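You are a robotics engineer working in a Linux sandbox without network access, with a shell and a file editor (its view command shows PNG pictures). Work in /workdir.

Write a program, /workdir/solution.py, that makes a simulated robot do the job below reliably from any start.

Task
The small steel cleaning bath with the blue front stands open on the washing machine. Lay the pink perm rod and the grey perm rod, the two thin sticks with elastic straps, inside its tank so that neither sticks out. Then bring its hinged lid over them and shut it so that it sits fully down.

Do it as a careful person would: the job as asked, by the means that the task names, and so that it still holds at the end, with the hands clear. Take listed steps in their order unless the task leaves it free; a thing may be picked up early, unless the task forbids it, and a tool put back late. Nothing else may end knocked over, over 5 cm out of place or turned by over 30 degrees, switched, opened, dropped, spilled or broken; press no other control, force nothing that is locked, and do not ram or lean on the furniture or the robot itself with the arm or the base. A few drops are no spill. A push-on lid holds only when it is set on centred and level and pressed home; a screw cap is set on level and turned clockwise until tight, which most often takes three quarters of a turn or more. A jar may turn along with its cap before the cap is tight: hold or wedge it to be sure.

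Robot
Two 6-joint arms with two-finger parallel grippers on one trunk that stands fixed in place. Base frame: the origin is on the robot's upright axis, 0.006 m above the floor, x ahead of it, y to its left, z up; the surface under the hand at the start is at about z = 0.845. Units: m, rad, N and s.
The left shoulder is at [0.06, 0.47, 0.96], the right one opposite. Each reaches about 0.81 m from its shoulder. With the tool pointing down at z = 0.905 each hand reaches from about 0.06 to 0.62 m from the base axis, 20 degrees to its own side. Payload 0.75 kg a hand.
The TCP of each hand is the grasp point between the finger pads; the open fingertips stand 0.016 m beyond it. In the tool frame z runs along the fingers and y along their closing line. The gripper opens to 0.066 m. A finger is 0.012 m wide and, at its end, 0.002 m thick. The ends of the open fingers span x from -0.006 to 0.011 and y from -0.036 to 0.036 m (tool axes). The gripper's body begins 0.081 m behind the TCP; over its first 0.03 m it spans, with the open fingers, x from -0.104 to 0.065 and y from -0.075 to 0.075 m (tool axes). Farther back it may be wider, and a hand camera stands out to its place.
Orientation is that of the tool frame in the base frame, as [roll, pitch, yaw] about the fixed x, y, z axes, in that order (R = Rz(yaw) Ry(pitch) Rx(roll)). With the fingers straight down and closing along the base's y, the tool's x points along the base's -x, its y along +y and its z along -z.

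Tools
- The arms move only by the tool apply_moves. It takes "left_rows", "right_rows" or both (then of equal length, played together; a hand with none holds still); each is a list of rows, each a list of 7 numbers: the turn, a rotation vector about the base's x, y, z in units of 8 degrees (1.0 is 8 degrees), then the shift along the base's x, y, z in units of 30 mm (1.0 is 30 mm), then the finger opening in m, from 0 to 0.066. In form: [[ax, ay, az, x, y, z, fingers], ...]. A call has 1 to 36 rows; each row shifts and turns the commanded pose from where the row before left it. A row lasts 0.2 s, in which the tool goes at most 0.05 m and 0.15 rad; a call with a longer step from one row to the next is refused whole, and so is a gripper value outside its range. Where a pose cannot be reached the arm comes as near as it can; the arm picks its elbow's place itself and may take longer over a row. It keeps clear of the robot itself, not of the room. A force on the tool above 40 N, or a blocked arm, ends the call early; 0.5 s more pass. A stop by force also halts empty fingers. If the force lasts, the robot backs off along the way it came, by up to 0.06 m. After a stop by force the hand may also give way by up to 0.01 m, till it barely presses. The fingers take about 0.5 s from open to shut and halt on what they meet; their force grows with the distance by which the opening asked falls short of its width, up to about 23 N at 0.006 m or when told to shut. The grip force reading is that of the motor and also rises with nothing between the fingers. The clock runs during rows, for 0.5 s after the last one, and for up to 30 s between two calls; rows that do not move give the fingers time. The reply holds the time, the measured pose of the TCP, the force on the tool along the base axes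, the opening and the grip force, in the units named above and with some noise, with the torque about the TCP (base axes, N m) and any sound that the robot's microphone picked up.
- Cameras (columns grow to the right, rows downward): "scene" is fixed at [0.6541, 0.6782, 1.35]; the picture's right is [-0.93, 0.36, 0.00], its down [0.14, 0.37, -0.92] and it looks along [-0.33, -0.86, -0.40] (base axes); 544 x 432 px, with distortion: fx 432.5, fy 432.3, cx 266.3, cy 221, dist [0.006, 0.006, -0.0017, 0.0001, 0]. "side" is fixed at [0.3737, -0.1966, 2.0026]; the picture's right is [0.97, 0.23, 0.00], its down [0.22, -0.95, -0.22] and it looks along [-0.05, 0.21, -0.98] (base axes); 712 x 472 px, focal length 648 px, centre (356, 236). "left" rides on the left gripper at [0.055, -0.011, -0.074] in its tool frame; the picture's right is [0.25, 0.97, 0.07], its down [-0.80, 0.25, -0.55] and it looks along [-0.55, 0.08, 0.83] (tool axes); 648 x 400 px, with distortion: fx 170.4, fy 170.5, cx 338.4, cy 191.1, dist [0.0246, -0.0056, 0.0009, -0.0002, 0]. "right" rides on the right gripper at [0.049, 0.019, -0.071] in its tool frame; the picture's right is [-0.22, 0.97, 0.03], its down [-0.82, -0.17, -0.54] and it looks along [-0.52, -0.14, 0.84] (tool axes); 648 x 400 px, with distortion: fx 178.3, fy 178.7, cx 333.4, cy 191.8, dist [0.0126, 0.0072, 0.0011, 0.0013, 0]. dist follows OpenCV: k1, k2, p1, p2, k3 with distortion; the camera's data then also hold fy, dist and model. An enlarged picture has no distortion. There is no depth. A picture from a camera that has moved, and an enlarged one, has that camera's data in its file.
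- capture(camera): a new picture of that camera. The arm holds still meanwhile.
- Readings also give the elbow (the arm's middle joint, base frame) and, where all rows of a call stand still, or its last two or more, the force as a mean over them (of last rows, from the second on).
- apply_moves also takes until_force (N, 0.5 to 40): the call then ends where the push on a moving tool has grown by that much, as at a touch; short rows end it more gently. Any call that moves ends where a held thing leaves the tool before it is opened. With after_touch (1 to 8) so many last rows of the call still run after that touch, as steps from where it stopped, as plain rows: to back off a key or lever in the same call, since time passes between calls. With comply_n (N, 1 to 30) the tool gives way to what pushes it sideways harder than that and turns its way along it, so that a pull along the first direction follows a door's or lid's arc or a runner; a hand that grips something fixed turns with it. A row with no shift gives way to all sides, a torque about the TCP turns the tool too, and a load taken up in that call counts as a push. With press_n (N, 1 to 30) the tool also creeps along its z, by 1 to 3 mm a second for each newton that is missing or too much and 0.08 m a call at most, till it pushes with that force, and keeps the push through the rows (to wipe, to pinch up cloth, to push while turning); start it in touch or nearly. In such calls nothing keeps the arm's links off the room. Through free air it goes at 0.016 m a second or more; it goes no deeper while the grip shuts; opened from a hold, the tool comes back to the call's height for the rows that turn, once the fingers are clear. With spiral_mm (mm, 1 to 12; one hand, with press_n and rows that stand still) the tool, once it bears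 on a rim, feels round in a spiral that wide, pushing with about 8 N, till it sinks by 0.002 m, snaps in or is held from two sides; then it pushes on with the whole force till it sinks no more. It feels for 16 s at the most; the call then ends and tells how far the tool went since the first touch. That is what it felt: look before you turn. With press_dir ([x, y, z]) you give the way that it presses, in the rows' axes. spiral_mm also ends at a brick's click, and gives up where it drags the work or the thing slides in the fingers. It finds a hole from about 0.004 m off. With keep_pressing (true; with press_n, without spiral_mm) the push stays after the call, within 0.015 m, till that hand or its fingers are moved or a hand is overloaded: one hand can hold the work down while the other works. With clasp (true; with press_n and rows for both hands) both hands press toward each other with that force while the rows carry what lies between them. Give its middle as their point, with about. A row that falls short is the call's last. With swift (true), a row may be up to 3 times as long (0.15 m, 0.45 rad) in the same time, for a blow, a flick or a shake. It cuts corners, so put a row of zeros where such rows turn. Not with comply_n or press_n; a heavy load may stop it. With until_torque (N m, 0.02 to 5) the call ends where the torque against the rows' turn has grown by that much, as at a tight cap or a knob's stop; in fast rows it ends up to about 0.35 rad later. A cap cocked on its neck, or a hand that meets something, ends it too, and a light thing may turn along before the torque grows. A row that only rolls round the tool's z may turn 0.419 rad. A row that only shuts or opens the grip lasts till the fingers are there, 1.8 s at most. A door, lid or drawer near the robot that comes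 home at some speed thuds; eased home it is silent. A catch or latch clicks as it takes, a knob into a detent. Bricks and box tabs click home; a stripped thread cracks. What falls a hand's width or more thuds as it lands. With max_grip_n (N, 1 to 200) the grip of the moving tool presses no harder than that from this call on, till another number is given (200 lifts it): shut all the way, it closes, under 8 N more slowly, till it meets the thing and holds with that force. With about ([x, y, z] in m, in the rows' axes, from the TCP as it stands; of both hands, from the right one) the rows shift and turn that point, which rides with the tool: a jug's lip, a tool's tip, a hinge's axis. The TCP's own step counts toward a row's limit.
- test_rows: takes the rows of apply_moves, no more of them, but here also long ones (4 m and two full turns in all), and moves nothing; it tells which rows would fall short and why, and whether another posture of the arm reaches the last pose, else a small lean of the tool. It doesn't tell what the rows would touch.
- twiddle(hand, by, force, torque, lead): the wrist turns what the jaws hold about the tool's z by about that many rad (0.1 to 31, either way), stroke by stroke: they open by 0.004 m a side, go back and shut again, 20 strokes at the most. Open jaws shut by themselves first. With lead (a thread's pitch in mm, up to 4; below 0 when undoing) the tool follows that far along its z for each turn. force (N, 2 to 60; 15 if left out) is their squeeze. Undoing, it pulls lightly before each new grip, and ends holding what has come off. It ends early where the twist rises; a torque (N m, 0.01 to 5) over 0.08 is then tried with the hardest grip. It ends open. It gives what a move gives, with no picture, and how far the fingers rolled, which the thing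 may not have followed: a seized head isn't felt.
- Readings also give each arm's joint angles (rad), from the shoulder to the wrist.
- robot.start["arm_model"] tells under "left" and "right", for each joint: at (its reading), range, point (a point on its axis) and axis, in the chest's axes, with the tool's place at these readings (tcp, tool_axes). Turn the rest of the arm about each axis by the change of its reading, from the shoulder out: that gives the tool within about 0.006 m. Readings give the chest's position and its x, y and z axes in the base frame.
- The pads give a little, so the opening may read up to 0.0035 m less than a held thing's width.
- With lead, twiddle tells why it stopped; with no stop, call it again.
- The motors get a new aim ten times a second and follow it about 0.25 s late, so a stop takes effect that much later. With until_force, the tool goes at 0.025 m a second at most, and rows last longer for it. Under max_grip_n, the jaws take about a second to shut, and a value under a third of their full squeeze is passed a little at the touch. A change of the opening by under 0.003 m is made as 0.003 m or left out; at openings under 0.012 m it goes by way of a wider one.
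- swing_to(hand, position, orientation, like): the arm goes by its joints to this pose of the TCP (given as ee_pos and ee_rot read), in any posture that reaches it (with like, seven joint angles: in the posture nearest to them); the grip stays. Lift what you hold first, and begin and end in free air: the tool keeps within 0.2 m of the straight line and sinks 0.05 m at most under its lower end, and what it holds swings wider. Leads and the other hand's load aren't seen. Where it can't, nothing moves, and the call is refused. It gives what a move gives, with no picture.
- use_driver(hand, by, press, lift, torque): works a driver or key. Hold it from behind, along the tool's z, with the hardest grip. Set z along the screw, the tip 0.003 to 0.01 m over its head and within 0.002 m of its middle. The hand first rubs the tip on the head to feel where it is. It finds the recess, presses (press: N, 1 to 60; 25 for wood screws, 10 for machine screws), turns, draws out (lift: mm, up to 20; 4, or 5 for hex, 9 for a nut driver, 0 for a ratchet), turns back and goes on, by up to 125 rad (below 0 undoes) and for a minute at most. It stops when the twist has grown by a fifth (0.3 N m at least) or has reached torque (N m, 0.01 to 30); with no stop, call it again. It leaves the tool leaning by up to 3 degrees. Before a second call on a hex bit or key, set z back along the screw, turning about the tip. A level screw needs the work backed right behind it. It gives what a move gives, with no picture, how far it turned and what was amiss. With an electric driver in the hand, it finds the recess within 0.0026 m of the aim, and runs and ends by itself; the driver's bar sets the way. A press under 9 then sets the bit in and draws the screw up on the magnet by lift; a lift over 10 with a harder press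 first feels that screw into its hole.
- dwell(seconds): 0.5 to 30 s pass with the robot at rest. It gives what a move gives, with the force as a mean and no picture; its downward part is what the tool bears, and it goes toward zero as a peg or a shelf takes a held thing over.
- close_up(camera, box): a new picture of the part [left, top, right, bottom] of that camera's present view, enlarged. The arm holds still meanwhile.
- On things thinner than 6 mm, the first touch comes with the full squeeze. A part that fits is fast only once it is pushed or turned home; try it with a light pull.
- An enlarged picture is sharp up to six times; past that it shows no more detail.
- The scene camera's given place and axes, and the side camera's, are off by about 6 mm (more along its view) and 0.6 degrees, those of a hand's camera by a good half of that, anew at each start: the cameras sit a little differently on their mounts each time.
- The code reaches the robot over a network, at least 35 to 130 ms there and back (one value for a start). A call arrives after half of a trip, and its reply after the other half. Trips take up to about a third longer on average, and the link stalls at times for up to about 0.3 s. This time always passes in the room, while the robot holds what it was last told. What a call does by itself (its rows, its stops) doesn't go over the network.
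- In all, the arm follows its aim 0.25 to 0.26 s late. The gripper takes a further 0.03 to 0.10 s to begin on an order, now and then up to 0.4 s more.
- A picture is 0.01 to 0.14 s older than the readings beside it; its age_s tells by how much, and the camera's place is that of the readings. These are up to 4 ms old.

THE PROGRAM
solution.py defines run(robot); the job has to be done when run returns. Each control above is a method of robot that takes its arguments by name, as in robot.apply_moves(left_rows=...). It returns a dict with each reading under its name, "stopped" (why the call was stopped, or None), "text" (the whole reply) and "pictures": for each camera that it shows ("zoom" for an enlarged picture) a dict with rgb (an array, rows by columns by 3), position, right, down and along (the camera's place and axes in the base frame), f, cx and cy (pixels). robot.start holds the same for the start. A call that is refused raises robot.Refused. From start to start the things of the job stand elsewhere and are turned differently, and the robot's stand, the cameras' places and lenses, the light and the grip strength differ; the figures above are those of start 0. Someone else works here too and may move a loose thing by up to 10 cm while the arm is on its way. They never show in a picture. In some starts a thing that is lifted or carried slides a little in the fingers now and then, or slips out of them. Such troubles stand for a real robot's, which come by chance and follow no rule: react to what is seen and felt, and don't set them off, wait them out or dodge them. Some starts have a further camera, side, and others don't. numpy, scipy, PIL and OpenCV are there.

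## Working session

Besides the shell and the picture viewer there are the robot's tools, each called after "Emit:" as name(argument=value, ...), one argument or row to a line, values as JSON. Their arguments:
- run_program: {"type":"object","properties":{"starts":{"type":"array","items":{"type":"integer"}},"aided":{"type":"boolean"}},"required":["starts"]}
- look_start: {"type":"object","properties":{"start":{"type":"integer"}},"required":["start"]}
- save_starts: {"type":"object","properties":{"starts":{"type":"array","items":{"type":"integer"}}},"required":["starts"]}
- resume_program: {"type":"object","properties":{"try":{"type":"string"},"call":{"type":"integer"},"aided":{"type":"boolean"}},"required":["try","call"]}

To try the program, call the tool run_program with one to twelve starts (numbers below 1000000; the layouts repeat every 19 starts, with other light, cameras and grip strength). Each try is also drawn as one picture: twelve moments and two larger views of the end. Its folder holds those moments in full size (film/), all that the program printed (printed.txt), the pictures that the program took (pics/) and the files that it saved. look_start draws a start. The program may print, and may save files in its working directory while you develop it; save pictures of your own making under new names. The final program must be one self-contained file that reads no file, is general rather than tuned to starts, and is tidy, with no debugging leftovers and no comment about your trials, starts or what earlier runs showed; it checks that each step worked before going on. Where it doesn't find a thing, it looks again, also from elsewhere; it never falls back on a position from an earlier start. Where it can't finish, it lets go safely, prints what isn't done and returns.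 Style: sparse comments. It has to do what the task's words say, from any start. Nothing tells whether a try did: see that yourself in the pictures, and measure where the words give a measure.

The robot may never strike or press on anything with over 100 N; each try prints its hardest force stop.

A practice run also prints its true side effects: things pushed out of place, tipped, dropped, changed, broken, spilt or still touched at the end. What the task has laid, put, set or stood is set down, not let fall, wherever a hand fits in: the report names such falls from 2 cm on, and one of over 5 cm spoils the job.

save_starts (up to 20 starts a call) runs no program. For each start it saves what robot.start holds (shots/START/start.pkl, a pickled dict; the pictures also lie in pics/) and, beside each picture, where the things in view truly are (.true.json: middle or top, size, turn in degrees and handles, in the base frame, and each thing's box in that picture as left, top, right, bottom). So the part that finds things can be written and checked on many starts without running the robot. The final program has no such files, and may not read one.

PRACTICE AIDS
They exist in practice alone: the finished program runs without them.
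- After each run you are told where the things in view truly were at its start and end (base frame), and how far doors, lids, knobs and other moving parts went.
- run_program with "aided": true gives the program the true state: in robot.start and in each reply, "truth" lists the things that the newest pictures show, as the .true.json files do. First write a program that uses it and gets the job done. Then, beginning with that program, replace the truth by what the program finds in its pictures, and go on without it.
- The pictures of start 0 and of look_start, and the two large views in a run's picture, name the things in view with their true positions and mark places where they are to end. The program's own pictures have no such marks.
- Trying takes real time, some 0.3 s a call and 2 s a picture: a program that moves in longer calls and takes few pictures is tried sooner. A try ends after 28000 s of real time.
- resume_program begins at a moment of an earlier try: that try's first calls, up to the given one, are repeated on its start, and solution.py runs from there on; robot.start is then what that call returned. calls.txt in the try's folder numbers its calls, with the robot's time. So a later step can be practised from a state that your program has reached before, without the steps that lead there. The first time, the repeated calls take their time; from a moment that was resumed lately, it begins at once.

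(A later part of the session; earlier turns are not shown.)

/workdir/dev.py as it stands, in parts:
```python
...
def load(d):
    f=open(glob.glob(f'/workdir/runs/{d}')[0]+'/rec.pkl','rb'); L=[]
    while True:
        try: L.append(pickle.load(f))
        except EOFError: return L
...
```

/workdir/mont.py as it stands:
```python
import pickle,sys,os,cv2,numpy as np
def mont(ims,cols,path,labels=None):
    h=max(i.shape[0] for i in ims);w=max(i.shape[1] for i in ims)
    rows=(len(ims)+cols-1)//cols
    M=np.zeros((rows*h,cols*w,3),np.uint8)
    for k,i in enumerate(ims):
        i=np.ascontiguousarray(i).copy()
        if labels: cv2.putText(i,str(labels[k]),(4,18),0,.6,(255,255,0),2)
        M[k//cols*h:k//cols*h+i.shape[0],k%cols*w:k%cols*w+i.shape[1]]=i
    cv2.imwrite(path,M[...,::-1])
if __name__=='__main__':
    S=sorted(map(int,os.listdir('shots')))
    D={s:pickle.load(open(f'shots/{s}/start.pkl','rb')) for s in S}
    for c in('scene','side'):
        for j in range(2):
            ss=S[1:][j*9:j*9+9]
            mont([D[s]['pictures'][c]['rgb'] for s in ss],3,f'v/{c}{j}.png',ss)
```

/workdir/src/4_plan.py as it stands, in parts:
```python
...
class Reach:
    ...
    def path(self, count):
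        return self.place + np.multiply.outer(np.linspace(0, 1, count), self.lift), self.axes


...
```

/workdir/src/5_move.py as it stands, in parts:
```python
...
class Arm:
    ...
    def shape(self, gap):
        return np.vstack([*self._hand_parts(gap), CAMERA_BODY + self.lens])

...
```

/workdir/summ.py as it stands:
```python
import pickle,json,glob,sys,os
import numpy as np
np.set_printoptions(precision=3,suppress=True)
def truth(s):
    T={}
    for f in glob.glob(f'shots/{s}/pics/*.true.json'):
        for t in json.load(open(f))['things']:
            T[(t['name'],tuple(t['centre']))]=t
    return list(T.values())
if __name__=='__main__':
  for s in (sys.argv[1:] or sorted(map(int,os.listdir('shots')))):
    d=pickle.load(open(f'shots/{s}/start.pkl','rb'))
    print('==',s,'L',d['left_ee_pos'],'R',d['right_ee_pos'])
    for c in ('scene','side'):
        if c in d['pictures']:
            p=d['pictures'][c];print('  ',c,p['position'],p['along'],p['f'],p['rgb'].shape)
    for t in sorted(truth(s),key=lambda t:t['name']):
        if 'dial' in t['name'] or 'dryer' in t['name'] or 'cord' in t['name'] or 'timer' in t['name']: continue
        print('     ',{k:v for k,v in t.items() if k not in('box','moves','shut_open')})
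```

```bash
cd /workdir && cat runs/008_start5/log.txt | cut -c1-220; cut -c1-200 runs/008_start1/log.txt | grep -v route
```

```text
  4  13s bath <bath [0.36  0.013 0.846] 268.4 lid 95.3> ((0.7278 2.792) (0.7159 2.816))
  4  14s route room 0.1437 0.3573 0.1437
  6  24s register left (0.7824 3.465) [3.1 2.7 0.7] [24.3  1.4 -2.7] lid 96.95
  7  31s route room 0.129 0.3827 0.129
  9  39s register right (0.8023 3.405) [ 0.2  2.4 -2.6] [14.2  9.2  6.4] lid 96.52
 10  47s mugs ([0.728 0.068 0.846])
 12  56s spot side (<pink [ 0.402 -0.311  0.854] -0 h37.3 m0.94>)
 12  57s route room 0.1782 0.3752 0.1782
 14  65s spot right (<pink [ 0.395 -0.307  0.854] -1 h38.0 m0.96>)
 14  65s cord 1 0.977
 14  65s rod <pink [ 0.395 -0.307  0.854] -1 h38.0 m0.96>
 14  70s plan right 1.119 <off -18 pitch 17> True 0.01705
 14  71s route room 0.1404 0.1818 0.1404
 19  84s spot right (<pink [ 0.403 -0.311  0.854] 0 h38.0 m0.96>)
 19  84s hover off [ 7.6 -4.9  0. ] 0.6656 0.03801 0.03797
 21  86s spot right (<pink [ 0.395 -0.306  0.854] -1 h38.1 m0.96>)
 21  86s hover off [0.051 0.28  0.   ] -0.1626 0.03815 0.03797
 30  98s touch 0.004499
 31 101s gap 0.0109
 31 101s slide [0. 0. 0.]
 36 112s carry room [134.  116.8 108.2 107.5  81.9  63.4  51.9  50.3  56.7  48.   48.2  56.8  68.9  57.7  46.9  44.9  48.5  53.3  48.8  50.4  50.2  48.7  45.8  38.   24.9]
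 38 125s register right (0.6985 1.408) [ 0.67  -1.028  0.405] [ 3.1 -5.3 -0.6] lid 97.54
 38 125s route room 0.02494 0.03912 0.02494
 44 139s register right (0.7603 1.447) [-0.464 -0.049 -0.006] [-0.5  1.8 -0.4] lid 97.11
 59 165s drop left 0.0005002 [-0.025 -0.564  0.5  ] gap 0.0109
 67 186s register right (0.7831 1.56) [ 0.64  -0.753  0.243] [-1.4 -2.6 -1.3] lid 96.4
 67 186s in tank (<pink [ 0.352 -0.001  0.916] -2 h41.5 m0.82>)
 67 187s route room 0.02622 0.02622 0.07905
 69 197s register right (0.8002 2.999) [ 0.3  2.2 -0.2] [6.1 0.2 3. ] lid 91.03
 72 212s spot side (<grey [0.602 0.171 0.854] 35 h40.1 m0.74>)
 72 213s route room 0.07948 0.3567 0.07948
 74 221s spot left (<grey [0.578 0.203 0.854] 31 h35.5 m0.22>)
 74 222s route room 0.05898 0.08418 0.1736
 76 229s spot left (<grey [0.624 0.173 0.854] 37 h40.2 m0.78>)
 76 229s cord 8 0.003132
 76 230s route room 0.1464 0.1868 0.1487
 78 237s spot left (<grey [0.569 0.191 0.854] 34 h39.3 m0.23>)
 78 237s rod <grey [0.602 0.171 0.854] 35 h40.1 m0.74>
 78 242s plan left 1.536 <off -9 pitch 13> True 0.01458
 78 242s route room 0.0449 0.1481 0.0504
 81 255s spot left (<grey [0.588 0.171 0.854] 35 h36.8 m0.66>)
 81 255s hover off [-13.8  -0.4   0. ] -0.3128 0.03683 0.04011
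 84 259s spot left (<grey [0.603 0.172 0.854] 36 h37.3 m0.75>)
 84 259s hover off [0.798 0.783 0.   ] 0.3227 0.03729 0.04011
 97 274s touch -0.001264
 98 276s gap 0.0124
 98 276s slide [-0.08  0.08  0.  ]
108 294s carry room [65.9 69.6 60.8 49.9 46.4 48.7 52.4 53.8 54.3 49.8 46.5 45.9 44.9 45.4 47.2 47.5 45.4 45.1 46.8 49.5 51.  50.  45.7 37.  22.7]
110 304s register left (0.705 1.538) [-0.028 -1.255  1.418] [-3.8 -2.   7.5] lid 98.89
110 304s route room 0.02271 0.04577 0.02271
116 320s register left (0.6884 1.477) [ 0.242 -0.297 -0.34 ] [-3.6 -1.1 -1.9] lid 94.34
129 345s drop left 0.007042 [-0.2 -0.5  7. ] gap 0.0108
137 362s register left (0.7774 1.572) [-0.4 -1.9 -0.1] [-3.4  1.7 -1.5] lid 95.87
137 362s in tank (<grey [0.355 0.039 0.916] -1 h41.5 m0.59>)
137 363s route room 0.02703 0.02703 0.07976
139 372s register left (0.7771 2.886) [-1.366 -1.178 -0.025] [-9.1  9.5 -7.8] lid 90.58
139 375s stroke right 0.3869
141 387s route room 0.03011 0.3865 0.03011
155 415s route room 0.02729 0.02729 0.09714
158 424s register right (0.601 3.157) [-1.7 -2.6 -0.4] [-9.4 10.8  1.6] lid 47.9
158 426s stroke right 0.1954
159 431s route room 0.02848 0.09447 0.02848
173 463s lid left 0.002399
178 470s route room 0.02958 0.02958 0.1771
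181 480s register right (0.5774 3.235) [-2.7 -1.9  0.4] [-9.   2.3 -2.6] lid -13.69
184 490s end
  4  13s bath <bath [0.383 0.028 0.846] -83.0 lid 94.5> ((0.6846 2.365) (0.7093 2.472))
  6  24s register left (0.6978 3.406) [-5.4  0.3  1.2] [-9.7  8.4  7.9] lid 92.47
  9  40s register right (0.6771 3.244) [-2.6 -4.3  2.7] [-5.2  9.2 -9.1] lid 90.84
 10  47s mugs ()
 12  54s spot side (<pink [ 0.477 -0.158  0.853] -0 h38.2 m0.95>)
 14  62s spot right (<pink [ 0.487 -0.154  0.853] 179 h36.9 m0.76>)
 14  62s cord 670 0.009246
 16  70s spot right (<pink [ 0.477 -0.164  0.853] -2 h38.8 m0.95>)
 16  70s cord 301 0.009324
 18  77s spot right (<pink [ 0.463 -0.151  0.853] 0 h37.8 m0.87>)
 18  77s cord 509 0.009324
 18  77s rod <pink [ 0.477 -0.158  0.853] -0 h38.2 m0.95>
 18  81s plan right 1.788 <off 0 pitch 21> True 0.01318
 21  96s spot right (<pink [ 0.482 -0.172  0.853] -3 h37.7 m0.89>)
 21  96s hover off [  4.5 -13.8   0. ] -2.193 0.03774 0.03816
 26 103s spot right (<pink [ 0.477 -0.159  0.853] -1 h37.3 m0.80>)
 26 103s hover off [ 0.171 -0.062  0.   ] -0.883 0.03727 0.03816
 38 118s touch -0.0008845
 39 120s gap 0.0112
 39 121s slide [-0.03 -0.05  0.  ]
 49 136s carry room [ 93.3 100.1  99.4  98.7  96.1  90.2  84.   78.   72.4  66.9  61.8  56.8  52.2  48.6  46.4  45.6  45.7  44.7  45.   45.9  46.3  43.8  37.4  31.8  24.1]
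 51 144s register right (0.664 1.487) [-0.4  0.2 -3.2] [3.6 0.8 1.8] lid 91.58
 53 152s register right (0.6726 1.457) [-0.611  0.203 -0.252] [-0.2  1.8  1.1] lid 92.65
 64 174s drop left 0.001714 [-0.4  1.1  1.7] gap 0.0112
 72 193s register right (0.7155 1.654) [ 0.192 -0.265  0.469] [ 0.94   0.888 -0.774] lid 92.91
 72 194s in tank (<pink [0.375 0.022 0.915] 20 h42.6 m0.78>)
 75 206s register right (0.7785 2.796) [-1.   1.1 -1.6] [-0.2 -0.4  5.1] lid 94.17
 78 221s spot side (<grey [0.535 0.339 0.853] 82 h37.5 m0.55>)
 79 222s spot side (<grey [ 0.494 -0.115  0.853] 111 h33.6 m0.28>)
 80 223s spot side (<grey [ 0.482 -0.081  0.853] 107 h36.2 m0.33>)
 82 229s spot scene (<grey [0.534 0.334 0.853] 80 h37.4 m0.54>)
 83 230s spot scene (<grey [ 0.382 -0.083  0.853] 7 h39.9 m0.52>)
 84 231s spot scene (<grey [0.535 0.334 0.853] 80 h37.3 m0.53>)
 87 242s spot left (<grey [0.518 0.337 0.853] 79 h39.0 m0.74>)
 89 249s spot left (<grey [0.508 0.314 0.853] 77 h43.2 m0.66>)
 89 249s cord 39 0.03581
 91 257s spot left (<grey [0.501 0.341 0.853] 81 h40.6 m0.64>)
 91 257s cord 25 0.1365
 93 265s spot left (<grey [0.544 0.358 0.853] 80 h37.6 m0.55>)
 93 265s rod <grey [0.518 0.337 0.853] 79 h39.0 m0.74>
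 93 269s plan left 1.377 <off -15 pitch 16> True 0.01506
 96 282s spot left (<grey [0.542 0.355 0.853] 77 h38.3 m0.50>)
 96 282s Traceback (most recent call last):
  File "solution.py", line 1368, in run
    try: _run(robot)
         ~~~~^^^^^^^
  File "solution.py", line 1335, in run
    job.stow(colour)
    ~~~~~~~~^^^^^^^^
  File "solution.py", line 1299, in stow
    self.pick_up(plan.arm, rod, plan.grip)
    ~~~~~~~~~~~~^^^^^^^^^^^^^^^^^^^^^^^^^^
  File "solution.py", line 1255, in pick_up
    raise Setback(f"the {rod.colour} rod is not where it was")
<run_path>.Setback: the grey rod is not where it was

 96 282s end
```

View /workdir/runs/008_start5/film.png

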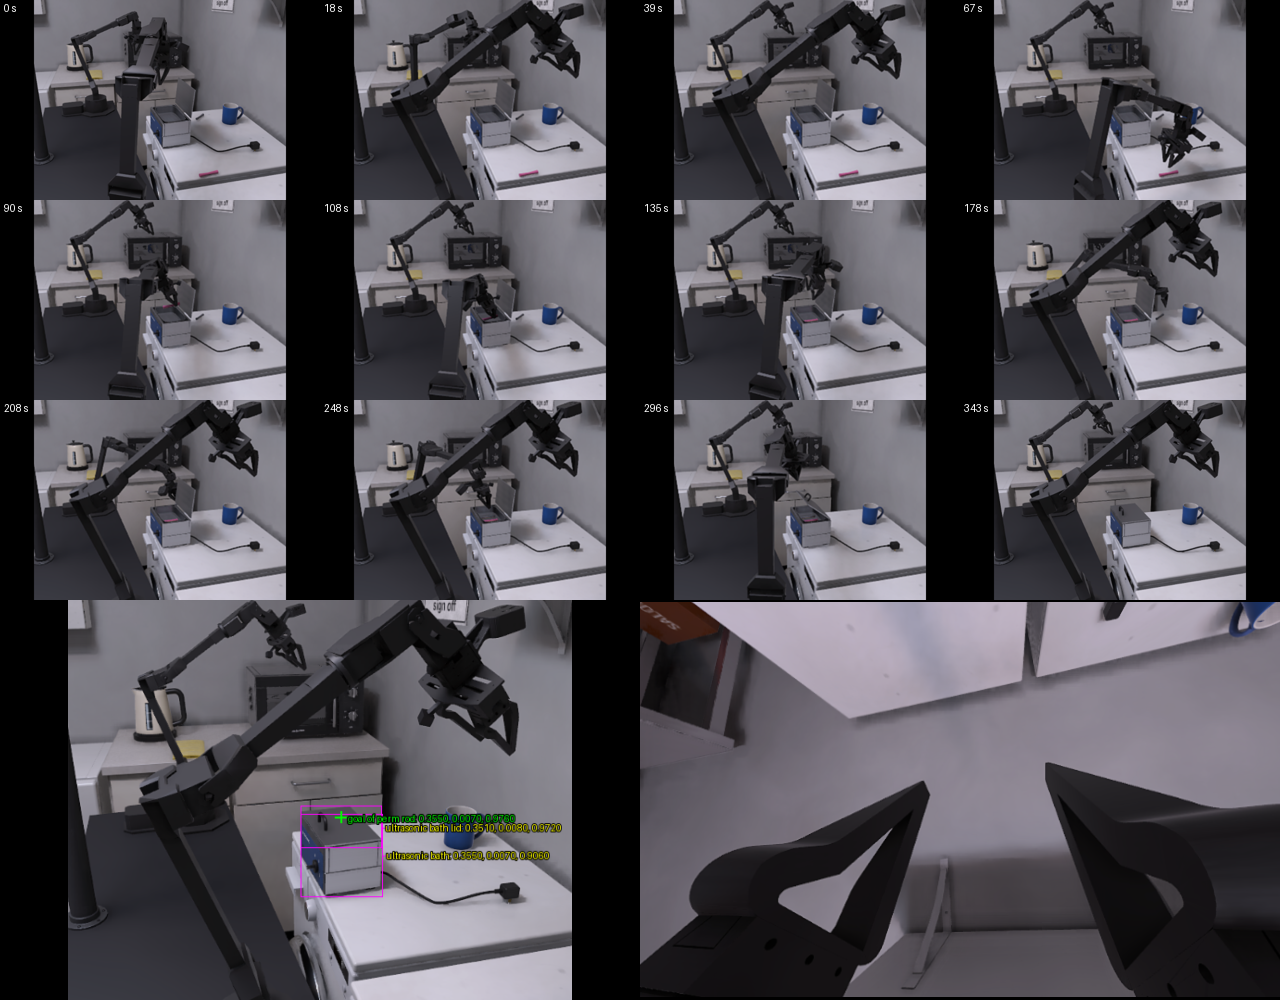

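```bash
cd /workdir && cat > pics.py <<'EOF'
import sys,glob,cv2; from mont import mont
# pics.py cols width run:n,n,... run:n...
cols,w=int(sys.argv[1]),int(sys.argv[2]); I=[];Lb=[]
for a in sys.argv[3:]:
    r,ns=a.split(':')
    for n in ns.split(','):
        f=glob.glob(f'runs/{r}/pics/{int(n):03d}_*.png')[0]; im=cv2.imread(f)[...,::-1]
        I.append(cv2.resize(im,(w,im.shape[0]*w//im.shape[1]),interpolation=cv2.INTER_AREA));Lb.append(f.split('/')[1].split('start')[1]+':'+n)
mont(I,cols,'v/a.png',Lb)
EOF
python pics.py 4 380 008_start5:19,44,67,69,72,74,76,78,84,116,137,139,181 008_start1:78,93,96
```

```text
Traceback (most recent call last):
  File "/workdir/pics.py", line 7, in <module>
    f=glob.glob(f'runs/{r}/pics/{int(n):03d}_*.png')[0]; im=cv2.imread(f)[...,::-1]
      ~~~~~~~~~~~~~~~~~~~~~~~~~~~~~~~~~~~~~~~~~~~~~~^^^
IndexError: list index out of range
```

View /workdir/v/a.png

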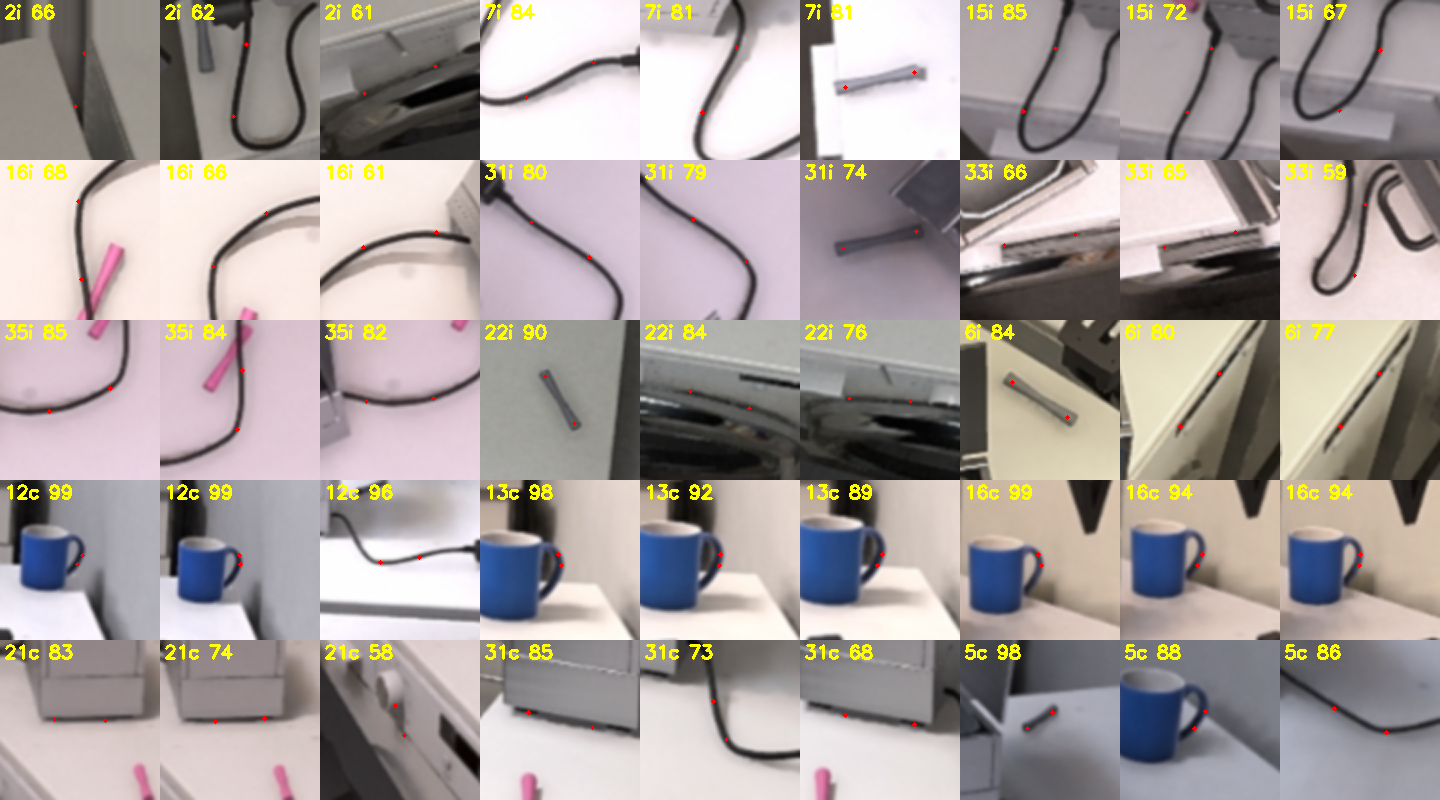

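```bash
cd /workdir && ls runs/008_start5/pics | grep png | tr '\n' ' '; cat > pics.py <<'EOF'
from dev import *
# pics.py cols width run:n,n,... run:n...
cols,w=int(sys.argv[1]),int(sys.argv[2]); I=[];Lb=[]
if os.path.exists('v/a.png'): os.remove('v/a.png')
for a in sys.argv[3:]:
    r,ns=a.split(':'); L=load(r)
    for n in ns.split(','):
        im=list(L[int(n)][2]['pictures'].values())[0]['rgb']
        I.append(cv2.resize(im,(w,im.shape[0]*w//im.shape[1]),interpolation=cv2.INTER_AREA));Lb.append(r.split('start')[1]+':'+n)
mont(I,cols,'v/a.png',Lb)
EOF
python pics.py 4 380 008_start5:19,44,67,69,72,74,76,78,84,116,137,139,181 008_start1:78,93,96
```

```text
000_left.png 000_right.png 000_scene.png 000_side.png 004_scene.png 005_side.png 008_zoom.png 013_zoom.png 016_side.png 017_zoom.png 020_zoom.png 026_zoom.png 028_zoom.png 049_right.png 056_right.png 084_right.png 087_zoom.png 089_side.png 090_zoom.png 093_zoom.png 096_zoom.png 098_zoom.png 102_zoom.png 105_zoom.png 134_left.png 141_left.png 164_left.png 166_zoom.png 188_zoom.png 213_zoom.png 215_zoom.png 216_zoom.png 
```

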